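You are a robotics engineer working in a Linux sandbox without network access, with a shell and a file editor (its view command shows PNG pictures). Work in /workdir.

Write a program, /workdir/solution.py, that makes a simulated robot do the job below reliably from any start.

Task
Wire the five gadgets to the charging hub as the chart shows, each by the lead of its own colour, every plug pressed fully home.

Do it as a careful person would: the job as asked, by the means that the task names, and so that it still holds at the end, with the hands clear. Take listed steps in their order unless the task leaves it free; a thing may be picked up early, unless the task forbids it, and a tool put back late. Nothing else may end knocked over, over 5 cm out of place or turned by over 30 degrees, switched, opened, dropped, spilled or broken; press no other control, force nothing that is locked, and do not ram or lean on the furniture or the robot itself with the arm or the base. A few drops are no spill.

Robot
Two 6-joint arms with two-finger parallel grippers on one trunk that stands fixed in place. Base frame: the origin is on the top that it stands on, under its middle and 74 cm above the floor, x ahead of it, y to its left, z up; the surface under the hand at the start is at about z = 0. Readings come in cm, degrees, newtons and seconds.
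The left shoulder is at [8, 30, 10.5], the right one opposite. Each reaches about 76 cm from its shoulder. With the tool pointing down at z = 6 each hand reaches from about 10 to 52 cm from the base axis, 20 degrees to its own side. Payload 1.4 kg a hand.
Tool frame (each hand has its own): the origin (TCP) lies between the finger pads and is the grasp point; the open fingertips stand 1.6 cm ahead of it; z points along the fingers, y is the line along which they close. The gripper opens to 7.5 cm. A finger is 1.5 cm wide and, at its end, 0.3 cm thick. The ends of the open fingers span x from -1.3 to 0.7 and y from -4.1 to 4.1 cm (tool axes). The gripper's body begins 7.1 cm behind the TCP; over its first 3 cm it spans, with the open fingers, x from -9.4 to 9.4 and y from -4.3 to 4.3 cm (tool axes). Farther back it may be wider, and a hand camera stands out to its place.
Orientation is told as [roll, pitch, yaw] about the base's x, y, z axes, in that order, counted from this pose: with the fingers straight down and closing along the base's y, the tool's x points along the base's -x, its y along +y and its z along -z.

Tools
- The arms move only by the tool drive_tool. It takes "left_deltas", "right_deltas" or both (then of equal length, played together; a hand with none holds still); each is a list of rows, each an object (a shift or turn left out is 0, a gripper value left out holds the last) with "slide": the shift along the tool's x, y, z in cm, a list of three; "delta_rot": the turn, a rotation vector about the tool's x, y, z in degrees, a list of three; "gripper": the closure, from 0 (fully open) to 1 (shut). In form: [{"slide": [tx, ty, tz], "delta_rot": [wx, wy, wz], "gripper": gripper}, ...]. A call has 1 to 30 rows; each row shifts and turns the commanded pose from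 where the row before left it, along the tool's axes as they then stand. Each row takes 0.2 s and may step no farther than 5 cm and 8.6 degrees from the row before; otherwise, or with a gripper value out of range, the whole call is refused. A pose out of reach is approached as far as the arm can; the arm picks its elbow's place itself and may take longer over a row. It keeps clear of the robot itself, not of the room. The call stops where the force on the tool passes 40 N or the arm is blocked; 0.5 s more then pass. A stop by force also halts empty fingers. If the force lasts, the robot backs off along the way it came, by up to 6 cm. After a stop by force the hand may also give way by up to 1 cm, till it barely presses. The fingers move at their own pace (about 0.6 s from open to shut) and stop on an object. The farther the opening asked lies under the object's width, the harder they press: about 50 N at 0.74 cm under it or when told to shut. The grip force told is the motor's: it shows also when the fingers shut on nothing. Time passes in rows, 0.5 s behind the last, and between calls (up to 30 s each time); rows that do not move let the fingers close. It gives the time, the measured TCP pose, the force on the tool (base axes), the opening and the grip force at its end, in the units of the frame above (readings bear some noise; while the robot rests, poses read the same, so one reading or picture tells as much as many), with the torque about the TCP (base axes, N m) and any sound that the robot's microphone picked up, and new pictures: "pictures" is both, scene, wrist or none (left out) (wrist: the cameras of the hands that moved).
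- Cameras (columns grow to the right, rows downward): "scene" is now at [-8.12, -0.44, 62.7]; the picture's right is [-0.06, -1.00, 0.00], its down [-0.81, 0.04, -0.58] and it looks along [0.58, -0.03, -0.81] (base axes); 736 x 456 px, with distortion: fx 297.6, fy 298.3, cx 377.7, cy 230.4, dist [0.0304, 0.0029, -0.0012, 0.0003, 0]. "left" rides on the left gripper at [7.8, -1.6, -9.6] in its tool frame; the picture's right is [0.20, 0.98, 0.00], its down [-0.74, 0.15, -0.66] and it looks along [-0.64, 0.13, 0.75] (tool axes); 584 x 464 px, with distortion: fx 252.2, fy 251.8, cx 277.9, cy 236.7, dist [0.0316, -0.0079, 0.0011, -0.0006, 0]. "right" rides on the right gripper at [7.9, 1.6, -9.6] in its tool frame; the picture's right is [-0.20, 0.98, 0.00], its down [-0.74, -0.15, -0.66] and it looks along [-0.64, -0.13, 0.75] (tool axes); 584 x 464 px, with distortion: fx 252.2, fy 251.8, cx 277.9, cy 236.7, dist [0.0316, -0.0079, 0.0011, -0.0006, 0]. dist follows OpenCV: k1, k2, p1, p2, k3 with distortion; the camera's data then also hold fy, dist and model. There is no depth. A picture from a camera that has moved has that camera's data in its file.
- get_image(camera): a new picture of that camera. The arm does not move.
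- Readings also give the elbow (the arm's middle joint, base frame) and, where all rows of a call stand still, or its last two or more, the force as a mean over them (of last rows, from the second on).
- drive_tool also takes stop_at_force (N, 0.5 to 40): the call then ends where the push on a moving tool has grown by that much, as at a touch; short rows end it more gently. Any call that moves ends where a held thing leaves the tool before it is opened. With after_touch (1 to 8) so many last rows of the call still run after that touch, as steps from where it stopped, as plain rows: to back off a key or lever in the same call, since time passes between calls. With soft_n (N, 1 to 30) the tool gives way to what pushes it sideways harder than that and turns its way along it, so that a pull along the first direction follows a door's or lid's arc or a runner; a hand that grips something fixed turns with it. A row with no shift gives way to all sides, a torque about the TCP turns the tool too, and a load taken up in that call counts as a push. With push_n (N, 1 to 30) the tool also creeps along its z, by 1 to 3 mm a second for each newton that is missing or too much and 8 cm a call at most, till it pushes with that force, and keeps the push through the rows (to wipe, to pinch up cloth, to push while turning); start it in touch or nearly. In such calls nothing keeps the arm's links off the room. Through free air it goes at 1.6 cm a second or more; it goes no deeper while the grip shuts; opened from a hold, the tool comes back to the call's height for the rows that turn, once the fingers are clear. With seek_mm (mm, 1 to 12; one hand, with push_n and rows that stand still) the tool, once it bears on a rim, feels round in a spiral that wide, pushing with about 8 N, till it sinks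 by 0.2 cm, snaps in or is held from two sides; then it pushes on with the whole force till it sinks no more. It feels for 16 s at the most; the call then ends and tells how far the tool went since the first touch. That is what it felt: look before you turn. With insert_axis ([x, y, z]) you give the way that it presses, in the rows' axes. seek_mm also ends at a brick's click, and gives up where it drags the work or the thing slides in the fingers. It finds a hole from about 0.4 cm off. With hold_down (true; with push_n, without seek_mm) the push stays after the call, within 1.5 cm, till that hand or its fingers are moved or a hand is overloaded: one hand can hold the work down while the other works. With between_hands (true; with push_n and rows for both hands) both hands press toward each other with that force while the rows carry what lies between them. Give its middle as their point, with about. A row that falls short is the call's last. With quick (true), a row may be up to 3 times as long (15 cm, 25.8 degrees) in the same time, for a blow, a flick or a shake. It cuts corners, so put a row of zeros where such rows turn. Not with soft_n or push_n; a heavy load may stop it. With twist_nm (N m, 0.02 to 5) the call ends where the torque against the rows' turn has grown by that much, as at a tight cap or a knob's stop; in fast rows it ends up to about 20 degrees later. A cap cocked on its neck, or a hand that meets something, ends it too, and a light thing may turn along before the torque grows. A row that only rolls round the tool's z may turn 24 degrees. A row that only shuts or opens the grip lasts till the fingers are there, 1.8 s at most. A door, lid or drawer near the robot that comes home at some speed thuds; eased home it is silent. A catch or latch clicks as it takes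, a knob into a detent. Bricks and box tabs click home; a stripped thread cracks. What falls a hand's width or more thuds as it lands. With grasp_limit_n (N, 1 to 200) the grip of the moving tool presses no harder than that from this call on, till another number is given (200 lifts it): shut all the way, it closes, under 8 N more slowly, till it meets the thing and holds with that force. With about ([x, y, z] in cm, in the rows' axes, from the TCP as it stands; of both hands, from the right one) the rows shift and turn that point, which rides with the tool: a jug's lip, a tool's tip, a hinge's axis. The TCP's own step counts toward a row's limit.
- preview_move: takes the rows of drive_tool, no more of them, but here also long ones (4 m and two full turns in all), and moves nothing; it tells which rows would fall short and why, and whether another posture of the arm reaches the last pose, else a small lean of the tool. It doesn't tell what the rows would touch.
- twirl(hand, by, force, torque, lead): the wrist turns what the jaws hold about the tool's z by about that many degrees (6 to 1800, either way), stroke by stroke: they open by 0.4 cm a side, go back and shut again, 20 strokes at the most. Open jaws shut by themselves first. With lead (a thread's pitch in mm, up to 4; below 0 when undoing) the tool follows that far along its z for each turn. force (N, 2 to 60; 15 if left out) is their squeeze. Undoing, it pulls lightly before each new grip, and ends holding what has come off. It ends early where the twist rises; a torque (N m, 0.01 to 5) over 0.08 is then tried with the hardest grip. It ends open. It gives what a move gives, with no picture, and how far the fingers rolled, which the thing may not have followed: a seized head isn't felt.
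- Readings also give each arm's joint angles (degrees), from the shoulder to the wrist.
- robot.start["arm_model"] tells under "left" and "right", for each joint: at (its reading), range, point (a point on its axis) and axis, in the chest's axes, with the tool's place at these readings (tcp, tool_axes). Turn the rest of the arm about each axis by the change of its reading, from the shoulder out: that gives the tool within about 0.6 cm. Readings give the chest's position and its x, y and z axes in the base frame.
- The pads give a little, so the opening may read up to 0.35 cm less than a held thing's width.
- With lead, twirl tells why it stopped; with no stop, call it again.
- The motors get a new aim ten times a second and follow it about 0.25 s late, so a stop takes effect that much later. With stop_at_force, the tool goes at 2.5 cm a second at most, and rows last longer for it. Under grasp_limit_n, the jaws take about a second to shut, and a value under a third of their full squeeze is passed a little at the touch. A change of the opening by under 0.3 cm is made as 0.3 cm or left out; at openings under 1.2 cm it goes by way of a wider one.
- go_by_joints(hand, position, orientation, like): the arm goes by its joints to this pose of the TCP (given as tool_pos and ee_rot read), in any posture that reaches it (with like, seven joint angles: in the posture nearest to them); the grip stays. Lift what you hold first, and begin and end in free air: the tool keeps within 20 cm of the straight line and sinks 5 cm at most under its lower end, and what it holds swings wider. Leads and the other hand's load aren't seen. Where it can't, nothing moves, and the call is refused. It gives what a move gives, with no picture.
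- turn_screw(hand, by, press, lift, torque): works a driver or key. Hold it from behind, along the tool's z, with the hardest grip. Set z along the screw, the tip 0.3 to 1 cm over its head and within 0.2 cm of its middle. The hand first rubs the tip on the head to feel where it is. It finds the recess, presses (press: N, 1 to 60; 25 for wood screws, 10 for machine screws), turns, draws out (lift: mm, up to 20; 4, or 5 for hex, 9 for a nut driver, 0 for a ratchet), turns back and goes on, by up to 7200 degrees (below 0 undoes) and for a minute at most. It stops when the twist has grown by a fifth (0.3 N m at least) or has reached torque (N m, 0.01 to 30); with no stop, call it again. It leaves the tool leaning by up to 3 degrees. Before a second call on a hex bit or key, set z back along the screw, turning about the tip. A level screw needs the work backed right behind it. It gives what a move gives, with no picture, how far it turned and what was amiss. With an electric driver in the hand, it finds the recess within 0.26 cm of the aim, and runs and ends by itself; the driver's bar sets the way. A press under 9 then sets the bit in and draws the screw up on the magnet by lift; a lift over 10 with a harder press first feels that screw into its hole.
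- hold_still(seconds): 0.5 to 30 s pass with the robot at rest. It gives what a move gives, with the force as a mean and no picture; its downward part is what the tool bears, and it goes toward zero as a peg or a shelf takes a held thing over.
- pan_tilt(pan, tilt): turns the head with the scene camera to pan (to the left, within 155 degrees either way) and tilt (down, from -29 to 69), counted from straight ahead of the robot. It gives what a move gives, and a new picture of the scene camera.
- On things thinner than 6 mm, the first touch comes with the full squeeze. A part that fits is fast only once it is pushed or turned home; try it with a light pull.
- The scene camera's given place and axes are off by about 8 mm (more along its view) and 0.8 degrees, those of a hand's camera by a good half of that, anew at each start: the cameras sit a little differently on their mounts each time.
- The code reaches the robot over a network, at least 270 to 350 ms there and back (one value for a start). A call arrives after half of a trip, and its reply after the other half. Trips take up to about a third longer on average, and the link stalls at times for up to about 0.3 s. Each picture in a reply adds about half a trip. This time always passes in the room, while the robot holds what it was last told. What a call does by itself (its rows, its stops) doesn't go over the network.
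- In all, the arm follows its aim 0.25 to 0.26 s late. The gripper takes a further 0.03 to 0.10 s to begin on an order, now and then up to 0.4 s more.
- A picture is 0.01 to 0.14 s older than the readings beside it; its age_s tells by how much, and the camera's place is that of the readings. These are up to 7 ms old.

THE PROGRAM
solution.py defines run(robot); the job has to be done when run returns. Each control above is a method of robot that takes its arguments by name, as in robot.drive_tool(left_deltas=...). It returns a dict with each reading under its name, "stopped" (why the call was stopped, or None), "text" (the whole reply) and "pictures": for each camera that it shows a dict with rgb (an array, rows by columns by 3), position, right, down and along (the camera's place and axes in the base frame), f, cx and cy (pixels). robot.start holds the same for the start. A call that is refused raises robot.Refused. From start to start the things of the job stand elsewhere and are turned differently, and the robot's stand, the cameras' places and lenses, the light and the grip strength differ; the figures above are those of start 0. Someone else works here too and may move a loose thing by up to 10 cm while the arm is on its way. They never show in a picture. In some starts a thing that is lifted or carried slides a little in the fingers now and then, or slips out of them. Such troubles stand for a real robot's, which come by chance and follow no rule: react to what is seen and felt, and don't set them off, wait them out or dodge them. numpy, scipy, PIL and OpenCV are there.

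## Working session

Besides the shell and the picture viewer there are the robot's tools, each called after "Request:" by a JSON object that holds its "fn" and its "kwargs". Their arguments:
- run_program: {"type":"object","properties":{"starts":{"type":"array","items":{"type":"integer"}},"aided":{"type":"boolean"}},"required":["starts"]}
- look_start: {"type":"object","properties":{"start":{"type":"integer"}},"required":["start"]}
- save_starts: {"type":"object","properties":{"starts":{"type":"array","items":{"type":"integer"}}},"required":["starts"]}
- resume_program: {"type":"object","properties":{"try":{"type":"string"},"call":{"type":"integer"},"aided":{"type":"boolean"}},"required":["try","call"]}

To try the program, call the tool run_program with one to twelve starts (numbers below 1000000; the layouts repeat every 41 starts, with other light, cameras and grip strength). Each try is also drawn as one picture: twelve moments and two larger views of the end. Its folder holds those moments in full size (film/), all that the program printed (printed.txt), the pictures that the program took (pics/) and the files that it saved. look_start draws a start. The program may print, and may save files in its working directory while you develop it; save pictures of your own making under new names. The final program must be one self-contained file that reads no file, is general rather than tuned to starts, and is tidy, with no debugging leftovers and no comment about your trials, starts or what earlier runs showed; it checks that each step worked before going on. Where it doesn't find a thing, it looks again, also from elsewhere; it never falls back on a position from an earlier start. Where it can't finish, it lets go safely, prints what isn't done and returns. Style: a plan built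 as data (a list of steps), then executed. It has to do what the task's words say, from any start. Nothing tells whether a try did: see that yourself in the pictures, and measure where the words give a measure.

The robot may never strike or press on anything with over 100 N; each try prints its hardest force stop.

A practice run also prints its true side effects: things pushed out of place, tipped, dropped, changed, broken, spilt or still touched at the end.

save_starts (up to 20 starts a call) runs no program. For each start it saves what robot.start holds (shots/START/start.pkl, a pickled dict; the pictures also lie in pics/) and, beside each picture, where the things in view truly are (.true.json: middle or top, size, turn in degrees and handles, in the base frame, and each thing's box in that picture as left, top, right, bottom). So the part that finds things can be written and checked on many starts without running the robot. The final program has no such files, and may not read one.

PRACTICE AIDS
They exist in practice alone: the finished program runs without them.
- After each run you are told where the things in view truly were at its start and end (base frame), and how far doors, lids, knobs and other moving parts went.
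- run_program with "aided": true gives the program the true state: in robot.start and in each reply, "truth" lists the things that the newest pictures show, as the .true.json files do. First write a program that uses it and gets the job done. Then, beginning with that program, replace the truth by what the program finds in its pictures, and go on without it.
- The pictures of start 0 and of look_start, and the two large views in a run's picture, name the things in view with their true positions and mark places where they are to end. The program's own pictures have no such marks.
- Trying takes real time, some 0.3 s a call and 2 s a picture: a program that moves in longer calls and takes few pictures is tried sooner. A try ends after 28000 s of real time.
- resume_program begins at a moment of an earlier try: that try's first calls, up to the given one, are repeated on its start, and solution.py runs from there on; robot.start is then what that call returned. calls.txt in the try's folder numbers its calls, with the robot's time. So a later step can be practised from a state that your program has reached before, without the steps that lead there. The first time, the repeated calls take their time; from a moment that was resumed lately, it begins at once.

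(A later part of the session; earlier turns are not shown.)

View /workdir/v/a.png

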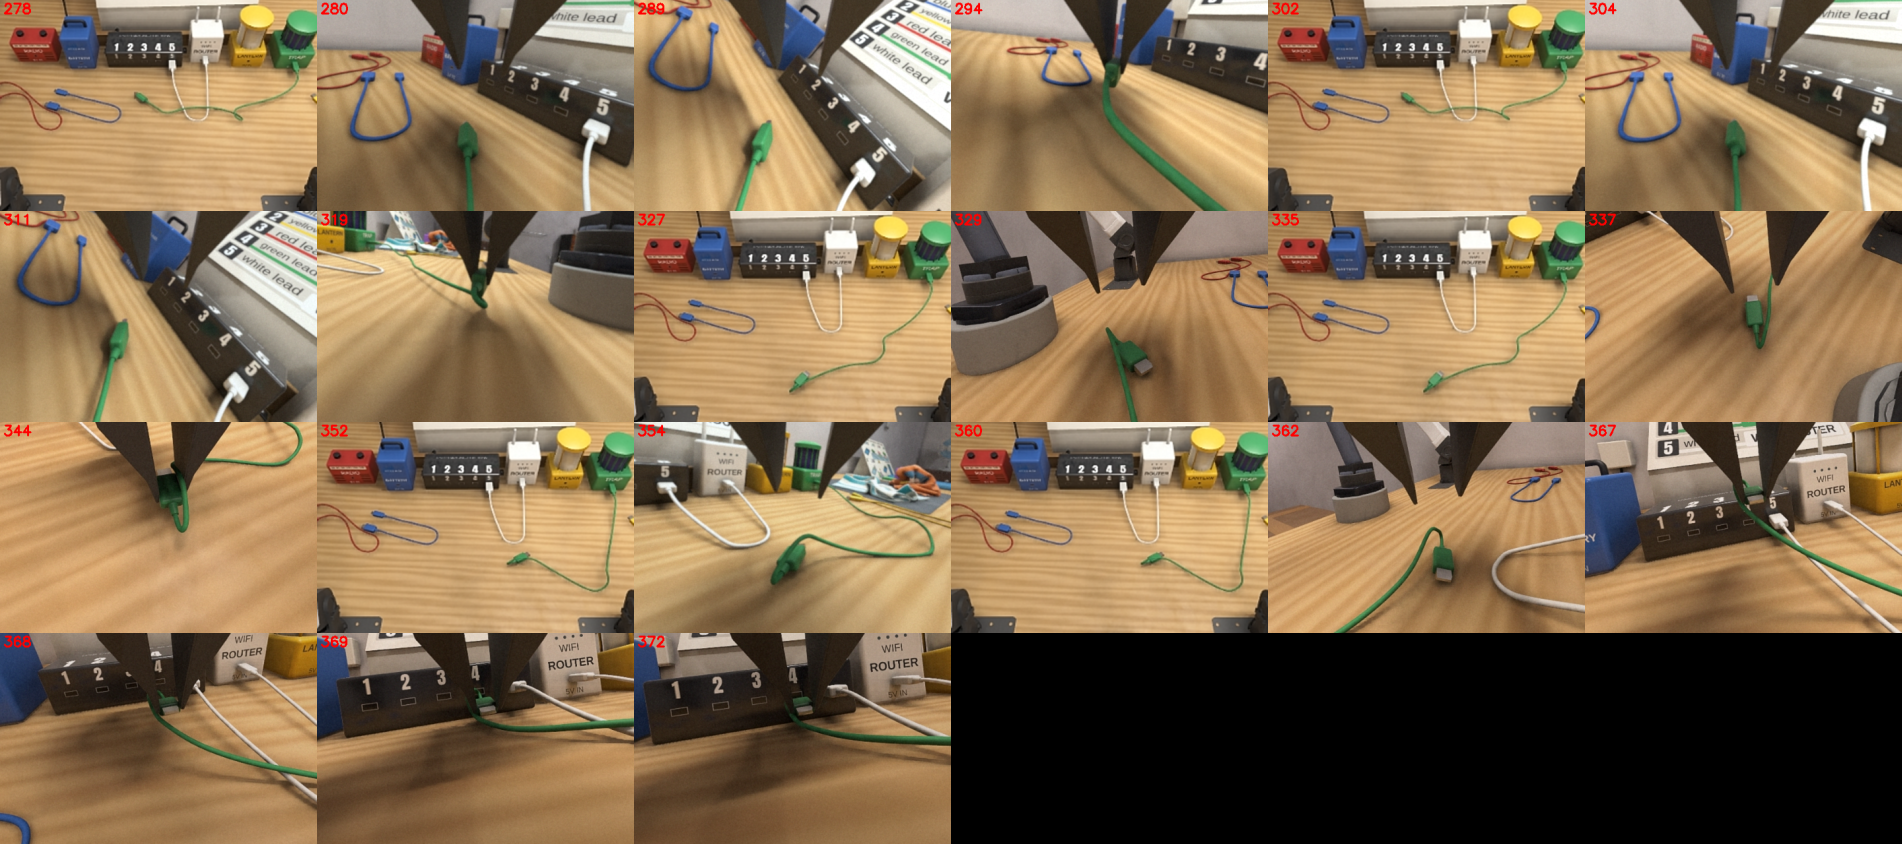

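```bash
cd /workdir && wc -l parts/* && cat parts/p8a_leads.py
```

```text
    23 parts/p0_head.py
   177 parts/p1_kin.py
   185 parts/p2_view.py
   390 parts/p3_things.py
   122 parts/p4_faces.py
   298 parts/p5_motion.py
   171 parts/p6_station.py
   269 parts/p7_gadgets.py
   704 parts/p8a_leads.py
   307 parts/p8b_plugs.py
    76 parts/p9_run.py
  2722 total


# ---------------------------------------------------------------- seeing the leads

ENDS = ("hub", "gadget")
CROWDED = 0.35


def other_end(end):
    return ENDS[end == ENDS[0]]


def plug_shape(colour, end):
    return PLUGS["wide" if end == "hub" else GADGETS[colour].socket]


def plugs_in(station):
    return [station.socket(*plug)[2] + block(-4.0, 0, 2.0, -0.7, 0.7) for plug in station.plugged]


def fixed_solids(station, colour=None):
    """The hub, the gadgets and the plugs that are in.  Feet before which a plug of this colour shows are left out."""
    things = [("white", HUB, station.hub), *((name, GADGETS[name], pose) for name, pose in station.gadgets.items())]
    return [np.maximum(body_hull(body, pose), [-np.inf, -np.inf, 1.6 if colour and name in unlike(colour) else 0])
            for name, body, pose in things] + plugs_in(station)


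def free_plugs(station, colour, scene):
    """The poses of a lead's loose plugs in a head view, by their ends."""
    view, hidden, shares = scene
    ends = [end for end in ENDS if (colour, end) not in station.plugged]
    if not ends:
        return {}
    found = find_plugs(view, shares, colour, plug_shape(colour, ends[-1]), hidden | covered(view, fixed_solids(station, colour), 1),
                       (0, rail_x(station.hub)), (station.hub[1] - 52, station.wall), 0.2, 8)
    note("  plugs", colour, [(s.pose.round(1).tolist(), round(float(s.quality), 2), round(float(s.breadth), 2)) for s in found])  #DEV
    anchors = [station.socket(colour, end)[2] for end in ENDS if end not in ends]
    found = [sighting for sighting in found if sighting.quality > 0.35 and sighting.middle[1] < station.wall - 1
             and all(distance(sighting.middle, anchor) < GADGETS[colour].cord + 8 for anchor in anchors)][:len(ends)]
    if station.second_look and station.second_look[0] == colour:
        _, seemed, closer = station.second_look
        found = [replace(s, pose=closer) if distance(s.middle, seemed) < 1.3 else s for s in found]
    found.sort(key=lambda sighting: -sighting.breadth)
    if len(found) < len(ends):
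        ends = ends[::-1] if found and found[0].breadth < 1.5 else ends
    if colour in station.identified:
        known_end, place = station.identified[colour]
        if any(distance(sighting.pose, place) < 1.5 and end != known_end for sighting, end in zip(found, ends)):
            ends = ends[::-1]
    return {end: sighting.pose for end, sighting in zip(ends, found)}


def unlike(colour):
    """The colours that cannot be taken for this one: the rim of a blue thing on wood looks white."""
    return set(TINTS) - ({"blue", "white"} if colour in ("blue", "white") else {colour})


def clutter(station, colour, poses, wider=1.0):
    """How much of other things, or of the robot, shows round a plug of this colour at each of these poses."""
    view, hidden, shares = station.scene
    things = np.max([hidden.astype(np.float32), *(shares[name + " cord"] for name in TINTS if name != colour)], 0)
    beside = np.array([(x - BY_HANDLE, y, 0.3) for x in np.arange(-2.2 * wider, 2.3 * wider, 0.55)
                       for y in np.arange(-1.8 * wider, 1.9 * wider, 0.45)])
    return ramp(view.sample(np.array([placed(beside, pose) for pose in poses]), things, outside=1).max(-1), 0.3, 0.7)


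def crowding(station, colour, pose, back, breadth):
    """How much lies where the fingers would come down to take a plug or a cord this far behind a pose."""
    view, _, shares = station.scene
    things = covered(view, fixed_solids(station), 1)
    tips = covered(view, [placed(block(0, 1, 0.8, 0.3, 0.7), place) for name in GADGETS if name != colour
                          for place in station.loose[name].values()])

    def most(colours, ys):
        grid = plane_grid(placed(np.array([-back, 0, 0.3]), pose), along(pose[2]), along(pose[2] + 90),
                          np.linspace(-1.0, 0.8, 7), np.r_[ys, -ys])
        return np.sort(view.sample(grid, np.max([tips, *(shares[name] for name in colours)], 0) * ~things), None)[-2]

    return max(0.6 * most([name + " cord" for name in unlike(colour)], np.linspace(0, breadth / 2 + 0.7, 6)),
               most(TINTS, breadth / 2 + np.array([0.65, 0.85])))


def cord_map(station, colour):
    """How plainly each pixel of the head view shows this cord; where something may hide it, it counts a little."""
    view, hidden, shares = station.scene
    crossed = np.max([shares[name + " cord"] for name in unlike(colour)], 0)
    cord = np.maximum(shares[colour + " cord"], 0.3 * crossed)
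    cord[hidden | covered(view, fixed_solids(station, colour), 1)] = 0.3
    cord[covered(view, [placed(block(-2.7, 1, 2.0, 0, 1), pose) for pose in station.loose[colour].values()])] = 0
    return cord


def trace_cord(view, cord, length, starts, finish=None):
    """The likeliest course of a cord from one of these poses, toward its other end if that is known.

    Gives a pose for every cm of its length, and whether the cord shows there.
    """
    turns = np.arange(-36, 37, 9)
    courses, scores = np.array([[[*start, 1.0]] for start in starts]), np.zeros(len(starts))
    for left in range(length)[::-1]:
        last = courses[:, -1, None]
        angles = np.radians(last[..., 2] + turns / 2)
        places = last[..., :2] + np.stack([np.cos(angles), np.sin(angles)], -1)
        shown = view.sample(np.dstack([places, np.full(angles.shape, 0.2)]), cord)
        retraced = (abs(places[:, :, None] - courses[:, None, :-4, :2]).max(-1) < 0.6).any(-1)
        steps = np.dstack([places, last[..., 2] + turns, shown]).reshape(-1, 4)
        totals = (scores[:, None] + ramp(shown, 0.1, 0.7) * (1 - 0.8 * retraced) - 0.3 * (turns / 36) ** 2).ravel()
        ranks = totals if finish is None else totals - np.maximum(np.hypot(*(steps[:, :2] - finish[:2]).T) - left - 2, 0)
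        order = np.argsort(-ranks)
        firsts = np.unique(np.round(steps[order, :3] / [0.4, 0.4, 15]), axis=0, return_index=True)[1]
        keep = order[np.sort(firsts)[:250]]
        courses, scores = np.concatenate([courses[keep // len(turns)], steps[keep, None]], 1), totals[keep]
    return courses[0, :, :3], courses[0, :, 3] > 0.35


def cord_end(station, colour, end):
    """The pose at which the cord seems to leave a plug, lying or plugged in, or None if the plug does not show."""
    if (colour, end) in station.plugged:
        _, pose, socket = station.socket(colour, end)
        view = station.scene[0]
        return np.r_[view.on_level(view.project(socket - 3.6 * along(pose[2])), 0.2)[0, :2], pose[2] + 180]
    pose = station.loose[colour].get(end)
    return None if pose is None else pose - 3.2 * along(pose[2]) + [0, 0, 180]


def trace_lead(station, colour, end="gadget"):
    """The course of a lead from this end to the other, and where it shows.  Without a plug, any stretch of it will do."""
    view, cord, length = station.scene[0], cord_map(station, colour), GADGETS[colour].cord
    start, finish = (cord_end(station, colour, name) for name in (end, other_end(end)))
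    if start is not None:
        return trace_cord(view, cord, length, [start], finish)
    if finish is None:
        grid = plane_grid(0.2 * UP, along(0), along(90), np.arange(4, station.hub[0] - 5, 0.25),
                          np.arange(station.hub[1] - 42, station.wall - 2, 0.25))
        above = view.sample(grid, cord)
        thin = cv2.blur(above, (5, 5)) - cv2.blur(above, (21, 21))
        seed = grid.reshape(-1, 3)[thin.argmax(), :2]
        course, shown = trace_cord(view, cord, length, [(*seed, heading) for heading in range(0, 360, 15)])
        finish = course[np.cumsum(shown - 0.5).argmax()] + [0, 0, 180]
    course, shown = trace_cord(view, cord, length, [finish])
    return course[::-1] + [0, 0, 180], shown[::-1]


def anchored_strand(station, colour, end):
    """The stretch of a lead next to the plug that is in at this end."""
    return trace_lead(station, colour, end)[0][:GADGETS[colour].cord // 3]


def is_draped(station, colour):
    """Whether a good part of a lead lies on or behind the hub or the gadgets."""
    view, course = station.scene[0], trace_lead(station, colour)[0]
    behind = view.sample(course[None] * [1, 1, 0], covered(view, fixed_solids(station)).astype(np.float32))
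    return behind.sum() > 9


def is_arched(station, colour):
    """Whether a lead arches over the router.  Only on that white top can a cord be made out."""
    view = station.scene[0]
    top = view.rgb[covered(view, [placed(top_of(GADGETS["white"].solids[0]) * [0.85, 0.85, 1], station.gadgets["white"])])]
    if colour == "white" or not len(top):
        return False
    tinged = tint_share(top / (np.median(top, 0) + 1), np.divide(TINTS[colour], TINTS["white"])) > 0.2
    if tinged.any(): note("arched", colour, tinged.sum())  #DEV
    return tinged.sum() > 8 and is_draped(station, colour)


def is_crossed(station, colour):
    """Whether another lead lies over or under this one."""
    def line(name):
        plugs = [pose - back * along(pose[2]) for pose in station.loose[name].values() for back in (0, 1, 2)]
        return np.vstack([trace_lead(station, name)[0], *plugs])[:, :2]

    others = np.vstack([line(name) for name in GADGETS if name != colour])
    return np.linalg.norm(line(colour)[:, None] - others, axis=2).min() < 0.75


def lies_under(station, colour, end, pose):
    """Whether the strand from the plug that is in passes over the loose one.  Taken with it, it would drag the gadget along."""
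    if (colour, other_end(end)) not in station.plugged:
        return False
    return min(distance(place, pose - BY_HANDLE * along(pose[2])) for place in anchored_strand(station, colour, other_end(end))) < 1.9


def is_empty(station, colour, end):
    """Whether a socket is in plain view and no cord comes out of it."""
    view, hidden, shares = station.scene
    _, pose, socket = station.socket(colour, end)
    grid = plane_grid(socket, along(pose[2] + 90), along(pose[2]), np.linspace(-0.8, 0.8, 9), np.linspace(-4.5, -3, 4))
    cord = np.maximum(shares[colour + " cord"], hidden | covered(view, station.standing_before(pose)))
    return (end == "hub" or colour in station.measured) and view.sample(grid, cord).max(1).mean() < 0.45


def survey_plugs(station):
    station.survey()
    if not station.all_home:
        station.plugged = [plug for plug in station.plugged if not is_empty(station, *plug)]
    station.loose = {colour: free_plugs(station, colour, station.scene) for colour in GADGETS}


# ---------------------------------------------------------------- taking plugs and cords

PLUG_TILT = 42
HOVER = 6.5
CARRY = 3.5
STAND_OFF = 6.5
LOOK_RISE = 5.5  # from this far above its socket, the face shows below the fingers
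BY_HANDLE = 1.35  # how far behind the front of its handle a plug is taken
CORD_OPENING = 2.0
CORD_GRIP = 0.26  # fingers that shut fully would sink a cord into their pads, where it is not felt and may cling
CORD_TILTS = (0, 20, PLUG_TILT)  # upright fingers have most of their pads on a cord


def plug_hold(heading=0, tilt=PLUG_TILT, lean=0, back=BY_HANDLE):
    """The tool's pose in a lying plug's frame, with the fingertips on the table on either side of it."""
    axes = rx(lean) @ aim(heading, tilt)
    return -back * along(0) - 0.75 * along(heading) + 0.012 * abs(lean) * UP - axes @ FINGER_HEEL, axes


def facing(socket, heading, held, gap, across=0.0, rise=0.0):
    """The tool's pose that holds the front of a plug's handle this far before a socket."""
    axes = rz(heading) @ held[1].T
    return socket + rz(heading) @ [-gap, across, rise] - axes @ held[0], axes


def held_as_planned(shape, tilt=PLUG_TILT):
    place, axes = plug_hold(0, tilt)
    return (shape.height / 2 * UP - place) @ axes, axes.T


def viewpoint(arm, socket, heading, held):
    """A pose before a socket with the plug's nose down, so that the hand's camera sees it against the table."""
    far = ramp(distance(socket, arm_base(arm.hand)), 54, 59)
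    position, axes = facing(socket, heading, (held[0], held[1] @ ry(-18)), STAND_OFF, 0, 0.5)
    return position + 4 * far * along(bearing(arm_base(arm.hand) - socket)), axes


def can_take(arm, pose, hold, room, slack=0):
    return arm.reaches([tool_at(pose + [0, 0, twist], hold, rise) for twist in {-slack, slack} for rise in (0, HOVER)],
                       room, 0.2, 3.0)


def arms_for_socket(station, colour, end):
    _, pose, socket = station.socket(colour, end)
    held = held_as_planned(plug_shape(colour, end))
    poses = [facing(socket, pose[2], held, gap, 0, rise) for gap, rise in ((0.5, 0), (STAND_OFF, 0), (STAND_OFF, LOOK_RISE))]
    return [arm for arm in sorted(station.arms, key=lambda arm: distance(arm_base(arm.hand), socket))
            if arm.reaches(poses + [viewpoint(arm, socket, pose[2], held)], station.room(), -0.3, 2.0)]


def is_overlaid(view, shares, colour, shape, pose):
    """Whether another cord passes over a plug, so that the fingers would take both.  A highlight looks faintly white or blue."""
    top = covered(view, [placed(block(-shape.length, 0, shape.width - 0.5, 0.5, shape.height), pose)])
    return any((shares[name][top] > {"white": 0.75, "blue": 0.5}.get(name, 0.3)).sum() > 0.07 * top.sum() for name in unlike(colour))


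def look_closely(station, arm, colour, shape, pose):
    """Checks with the hand's camera that a plug still lies there, and gives its pose more exactly."""
    view, hidden = arm.look()
    middle = placed(np.array([-BY_HANDLE, 0, 0]), pose)
    shares = colour_shares(view, middle, 14)
    found = find_plugs(view, shares, colour, shape, hidden | covered(view, fixed_solids(station, colour)),
                       (middle[0] - 4.5, middle[0] + 4.5), (middle[1] - 4.5, middle[1] + 4.5), 0.1, 3)
    note("close look", pose, [(np.round(s.pose - pose, 2).tolist(), round(float(s.quality), 2), round(float(s.breadth), 2)) for s in found])  #DEV
    twins = [place for place in station.loose[colour].values() if distance(place, pose) > 0.5]
    found = [s if s.quality > 0.9 and not station.second_look else s.toward(pose[2]) for s in found
             if all(distance(s.pose, place) > 1.5 for place in twins) and s.quality > (0.3 if distance(s.middle, middle) < 1.5 else 0.7)]
    same = [s.pose for s in found if distance(s.middle, middle) < 1.5 and abs(wrap(s.pose[2] - pose[2])) < 25]
    if is_overlaid(view, shares, colour, shape, [*same, pose][0]) and not was_missed(station, colour, pose):
        station.misses.append((colour, pose))
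        raise Trouble(f"another cord lies over the {colour} plug")
    if same:  # the hand's slanting view is sure across its line of sight; along it, the head's steep one is better
        sight_line = along(bearing(middle - view.position))
< truncated lines 286-470 >
...nd, handy):
    """How badly a loose lead lies for being plugged in with this end first, from 0 to 3."""
    plugs = station.loose[colour]
    kinks = end in plugs and would_kink(station, colour, end, plugs[end])
    if not handy or len(plugs) < len(ENDS) or any(crowding(station, colour, pose, BY_HANDLE, 2.0) > CROWDED for pose in plugs.values()):
        return 2 + kinks
    second, as_found = plugs[other_end(end)], station.on_top != colour
    if as_found and (kinks or not any(grips(station, second, BY_HANDLE))):
        return 2 + kinks
    return int(in_the_lane(station, colour, end, second) > 5 or as_found and is_crossed(station, colour))


def hanging_path(arm, hold, stops):
    """The joint path of a hand that holds a cord, through stops (x, y, heading, height).  Up high it may lean outward."""
    path = []
    for a, b in zip(stops, stops[1:]):
        for stop in np.linspace(a, b, int(np.linalg.norm((b - a) / [2, 2, 6, 2])) + 2)[1:]:
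            position, axes = tool_at(stop, hold, stop[3])
            spot = stop[[0, 1, 3]]
            leans = (turn(-lean * along(bearing(spot - arm_base(arm.hand)) + 90)) for lean in np.arange(0, min(6 + 3 * spot[2], 60), 3))
            joints = (arm.model.joints(spot + lean @ (position - spot), lean @ axes) for lean in leans)
            path.append(next((q for q in joints if q is not None), None))
            if path[-1] is None or len(path) > 1 and abs(path[-1] - path[-2]).max() > 30:
                return None
    return path


def lay_out_goals(station, colour, end, plugs, frame, spot):
    """Poses for a hairpin's frame with both plugs on bare table and the first one near its socket, the best first."""
    socket = station.socket(colour, end)[2]
    goals = np.array(list(itertools.product(np.arange(station.hub[0] - 11, 16, -2.5), socket[1] + np.arange(-15, 31, 2.5),
                                            np.arange(-30, 121, 15))))
    first, second, bend = (riding(pose, frame, goals) for pose in (plugs[end], plugs[other_end(end)], spot))
    forward, outward = way_to_socket(station, colour, end, first)
    cost = (0.12 * np.hypot(forward, outward) + 0.15 * np.maximum(-forward, 0) + 0.5 * np.maximum(3 - 0.3 * forward - outward, 0)
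            + 0.02 * abs(wrap(first[:, 2])) + 0.1 * np.maximum(station.hub[0] - 16 - goals[:, 0], 0)
            + 0.05 * np.hypot(*way_to_socket(station, colour, other_end(end), second))
            + 0.3 * np.maximum(station.hub[1] - 48 - bend[:, 1], 0) + 0.3 * np.maximum(13 - bend[:, 0], 0)
            + 4 * clutter(station, colour, bend) + 0.6 * in_the_lane(station, colour, end, second))
    for poses in (first, second):
        cost += 6 * clutter(station, colour, poses) + 3 * clutter(station, colour, poses, 1.6)
    middles = np.c_[(goals[:, :2] + bend[:, :2]) / 2, np.zeros((len(goals), 2))]
    roomy = (Room.gaps(middles, [TRUNK, *ARM_BASES]).min(1) > 4) & (np.maximum(first, second)[:, 1] < station.wall - 6)
    order = [k for k in np.argsort(cost) if roomy[k]]
    return zip(cost[order], goals[order], first[order], second[order], bend[order])


def plan_lay_out(station, colour, end, offsets):
    """The arm, the hold, the spot on the bend, the path and the bend's last pose for laying a lead out.  Or None."""
    spots, plugs, frame = hairpin(station, colour, offsets)
    room, height = station.room(floor=-5), LAYING[0][1] * (GADGETS[colour].cord / 2 + 2)
    takers = {name: arms_for_socket(station, colour, name) for name in ENDS}

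    def takeable(name, pose):
        return any(can_take(arm, pose, plug_hold(), room, 12) for arm in takers[name])

    best, lowest = None, 28
    for tilt, (rank, spot) in itertools.product(CORD_TILTS, enumerate(spots)):
        handicap = 0.12 * tilt + 0.7 * rank
        lifts = [(arm, hold, hanging_path(arm, hold, [np.r_[spot, 0], np.r_[spot, height]]))
                 for arm, hold in (grips(station, spot, 0, tilts=(tilt,)) if handicap + 3 < lowest else ())]
        lifts = [(arm, hold, path) for arm, hold, path in lifts if arm.is_clear(path, room, 0.2, CORD_OPENING)]
        for cost, goal, first, second, bend in lay_out_goals(station, colour, end, plugs, frame, spot) if lifts else ():
            if handicap + cost > lowest:
                break
            usable = [lift for lift in lifts if can_take(lift[0], bend, lift[1], room)]
            if not usable or not takeable(end, first):
                continue
            cost += handicap + 4 * (not takeable(other_end(end), second))
            bend[2] = spot[2] + wrap(bend[2] - spot[2])
            stroke = (distance(goal, bend) + 2.5) * along(goal[2])
            stops = [np.r_[spot, height], *(np.r_[bend + (1 - back) * stroke, rise * height / LAYING[0][1]] for back, rise in LAYING)]
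            for arm, hold, lift in usable if cost < lowest else ():
                path = hanging_path(arm, hold, stops)
                if arm.is_clear(path, room, 0.2, CORD_OPENING):
                    best, lowest = (arm, hold, spot, lift + path, bend), cost
                    station.predicted = {end: first, other_end(end): second}, cost  #DEV
                    break
    return best


def lay_out(station, colour, end, need):
    """Lifts a lead by its bend and lays it on top of the others, with this end handy to its socket.  Gives False if no arm can."""
    plan = next(filter(None, (plan_lay_out(station, colour, end, offsets) for offsets in BEND_SPOTS[:need])), None)
    if plan:
        arm, hold, spot, path, bend = plan
        note("LAY", colour, end, spot, arm.hand, round(float(tilt_of(hold[1]))), *station.predicted)  #DEV
        take_cord(station, arm, colour, spot, hold)
        arm.follow(path, step=1.5)
        if not arm.squeezes:
            station.misses.append((colour, spot))
            raise Trouble(f"the {colour} cord has slipped")
        set_down(arm, bend, hold, CORD_OPENING)
        station.on_top = colour
    return bool(plan)


# ---------------------------------------------------------------- shifting one plug

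TRAIL = 12.0  # a cord this far behind its plug hardly follows when the plug is shifted


def relay_goals(station, colour, end, pose, headings, stretch):
    """Poses at which a plug may be laid down, the best first: on the way to its socket, or with the cord drawn out.

    Each comes with the angle through which the trailing cord would like to turn the plug.
    """
    socket, other = station.socket(colour, end)[2], other_end(end)
    goals = np.array(list(itertools.product(np.arange(station.hub[0] - 12, 11, -3), pose[1] + np.arange(-36, 37, 3), headings)))
    goals = goals[goals[:, 1] > station.hub[1] - 44]
    drawn = goals - pose + TRAIL * along(pose[2])
    strains = wrap(bearing(drawn.T) - goals[:, 2])
    cost = (0.6 * np.hypot(*(goals - pose).T[:2]) + 0.4 * np.hypot(*(goals - socket).T[:2]) + 0.05 * abs(goals[:, 2])
            + 0.001 * strains ** 2 + 0.5 * np.maximum(TRAIL - np.hypot(*drawn.T[:2]), 0) + 30 * clutter(station, colour, goals))
    if (colour, other) in station.plugged:
        away = goals - station.socket(colour, other)[2]
        spare = 0.9 * GADGETS[colour].cord - np.hypot(*away.T[:2])
        cost += 3 * np.maximum(-spare, 0) + 4 * np.maximum(spare + 7 - 0.9 * GADGETS[colour].cord, 0)
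        cost += stretch * (2 * abs(spare) + 0.2 * abs(wrap(goals[:, 2] - bearing(away.T))))
    elif other in station.loose[colour]:
        cost += 4 * np.maximum(6 - np.hypot(*(goals - station.loose[colour][other]).T[:2]), 0)
    cost += sum(3 * np.maximum(15 - np.hypot(*(goals - place).T[:2]), 0) for name, place in station.on_edge if name == colour)
    order = np.argsort(cost + 100 * stretch * (abs(strains) > 80))[:1500]
    return zip(goals[order], strains[order])


def plan_relay(station, colour, end, pose, holds, stretch=False, part_way=False):
    """A way to lay a plug where an arm that reaches its socket can take it from behind, or just part of the way round.  Or None."""
    room, takers = station.room(floor=-5), arms_for_socket(station, colour, end)
    headings = pose[2] - np.sign(pose[2]) * np.array([55, 70, 85]) if part_way else np.arange(-105, 106, 15)
    for goal, strain in relay_goals(station, colour, end, pose, headings, stretch) if holds else ():
        behind = goal - 5 * along(goal[2])
        if part_way or any(can_take(arm, goal + [0, 0, 0.55 * strain], plug_hold(), room, 8 + 0.25 * abs(strain)) for arm in takers):
            for arm, hold in holds:
                if can_take(arm, goal, hold, room) and can_take(arm, behind, hold, room):
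                    if arm.level_route(tool_at(pose, hold, CARRY), tool_at(behind, hold, 2), room, 2.0, (0,)):
                        return arm, hold, behind, goal
    return None


def lay_down(station, colour, end, arm, hold, behind, goal):
    """Carries a gripped plug to its goal, coming from behind so that the lead lies straight."""
    carry_plug(station, arm, tool_at(behind, hold, 2))
    arm.move(*tool_at(goal, hold, 1.2), step=1.5)
    set_down(arm, goal, hold, plug_shape(colour, end).width + 1.8)


def relay(station, colour, end, pose, leans, part_way=False):
    """Lays a plug down anew, clear of other things and pointing toward the sockets.  Gives False if no arm can."""
    holds = list(itertools.islice(grips(station, pose, BY_HANDLE, leans), 8))
    plan = plan_relay(station, colour, end, pose, holds, part_way=part_way)
    if plan:
        note("RELAY", colour, end, pose, plan[3], plan[0].hand, plan[1][0], plan[1][1][:, 2])  #DEV
        take_plug(station, plan[0], colour, end, pose, plan[1])
        lay_down(station, colour, end, *plan)
    return bool(plan)


def pulls(station, colour, end, pose, spot):
    """Shifts of a spot on the cord that would bring the plug at this pose into the open, the best first."""
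    shifts = np.array([length * along(heading) for length in (6, 10, 14) for heading in range(0, 360, 20)])
    if (colour, other_end(end)) in station.plugged:
        anchor = station.socket(colour, other_end(end))[2]
        surely_loose = distance(spot, pose) < 11  # farther on, the course may have jumped to the other strand
        slack = max(surely_loose * (0.95 * GADGETS[colour].cord - distance(spot, pose)), distance(spot, anchor) + 0.5)
        shifts = shifts[np.hypot(*(spot + shifts - anchor).T[:2]) < slack]
    places = pose + shifts
    cost = (np.maximum(abs(places[:, 0] - station.hub[0] + 18) - 4, 0) + 0.25 * abs(places[:, 1] - station.socket(colour, end)[2][1])
            + 1.5 * np.maximum(shifts @ along(spot[2]) + 3, 0) + 10 * clutter(station, colour, places))
    return shifts[np.argsort(cost)][:8]


def draw_cord(station, colour, end, pose, spots):
    """Draws the part of a lead at this pose into the open by one of these spots on its cord.  Gives False if no arm can."""
    room = station.room(floor=-5)
    for spot in (spot for spot in spots if is_free(station, colour, spot)):
        holds = list(grips(station, spot, 0, tilts=CORD_TILTS))
        for shift, (arm, hold) in itertools.product(pulls(station, colour, end, pose, spot) if holds else (), holds):
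            path = arm.straight(tool_at(spot + shift, hold, 1.2), tool_at(spot, hold, 1.2))
            if arm.is_clear(path, room, 0.2, 1.0) and can_take(arm, spot + shift, hold, room):
                note("TUG", colour, end, pose, spot, shift, arm.hand, hold[1][:, 2])  #DEV
                take_cord(station, arm, colour, spot, hold)
                arm.follow(path, step=1.0)
                set_down(arm, spot + shift, hold, CORD_OPENING)
                return True
    return False


def tug(station, colour, end):
    """Draws a plug that cannot be seen or gripped into the open by its cord.  Gives False if no arm can."""
    course, shown = trace_lead(station, colour, end)
    course += [0, 0, 180]
    pose = station.loose[colour].get(end, course[0] + 3.2 * along(course[0, 2]))
    if (colour, other_end(end)) in station.plugged:  # a pull on that strand would drag what it is plugged into
        anchored = anchored_strand(station, colour, other_end(end))
        shown &= np.linalg.norm(course[:, None, :2] - anchored[:, :2], axis=2).min(1) > 1.5
    return draw_cord(station, colour, end, pose, course[2:-5][shown[2:-5]][:20])


def clear_way(station, boxes):
    """Draws a loose lead out of these boxes on the table.  Gives False if there is none that can be."""
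    for colour in GADGETS:
        for end, pose in station.loose[colour].items():
            course, shown = trace_lead(station, colour, end)
            lead = np.vstack([pose, pose - 2 * along(pose[2]), course[shown] + [0, 0, 180]])
            gaps = Room.gaps(np.c_[lead[:, :2], np.zeros((len(lead), 2))], boxes).min(1)
            worst = np.argmax(gaps < 0.4)
            if gaps[worst] < 0.4 and draw_cord(station, colour, end, lead[worst], lead[max(worst, 4):][:20]):
                return True
    return False


def draw_off(station, colour):
    """Lifts a plug round the thing that its lead is caught on and lays the lead along the table.  Gives False if no arm can."""
    room = station.room(floor=-5)
    for end, pose in station.loose[colour].items():
        course = trace_lead(station, colour, end)[0]
        snag, far_end = course[course[:, 0].argmax()], course[-1]
        halfway, wide = (pose + far_end + 2 * snag) / 4, 8 * along(bearing(course[0] - far_end))
        side = np.sign(far_end[1] - snag[1])
        holds = list(grips(station, pose, BY_HANDLE))
        for top, ahead, back, heading, (arm, hold) in itertools.product((42, 32), (14, 8, 20), (20, 24), (pose[2], 85 * side), holds):
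            goal = np.array([station.hub[0] - back, far_end[1] + side * ahead, 85 * side])
            stops = [np.r_[pose, 0], np.r_[pose, 12]] + [
                np.r_[min(x, rail_x(station.hub)), y, heading, share * top]
                for (x, y, _), share in ((halfway + wide, 0.6), (snag, 0.72), (halfway - wide, 1))]
            if can_take(arm, goal, hold, room):
                path = hanging_path(arm, hold, [*stops, np.r_[goal - 16 * along(goal[2]), top], np.r_[goal, CARRY]])
                if arm.is_clear(path, room, 0.2, 2.0):
                    note("DRAW OFF", colour, end, pose, snag, far_end, goal, arm.hand, top, hold[1][:, 2])  #DEV
                    take_plug(station, arm, colour, end, pose, hold)
                    arm.follow(path, step=1.0)
                    set_down(arm, goal, hold, plug_shape(colour, end).width + 1.5)
                    return True
    return False


def is_begun(station, colour):
    return any((colour, end) in station.plugged for end in ENDS)


def free_leads(station):
    """Draws off the leads that are caught round the hub or a gadget."""
    for colour in GADGETS:
        for _ in range(3):
            if is_begun(station, colour) or not is_draped(station, colour) or is_arched(station, colour) or not draw_off(station, colour):
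                break
            survey_plugs(station)
```

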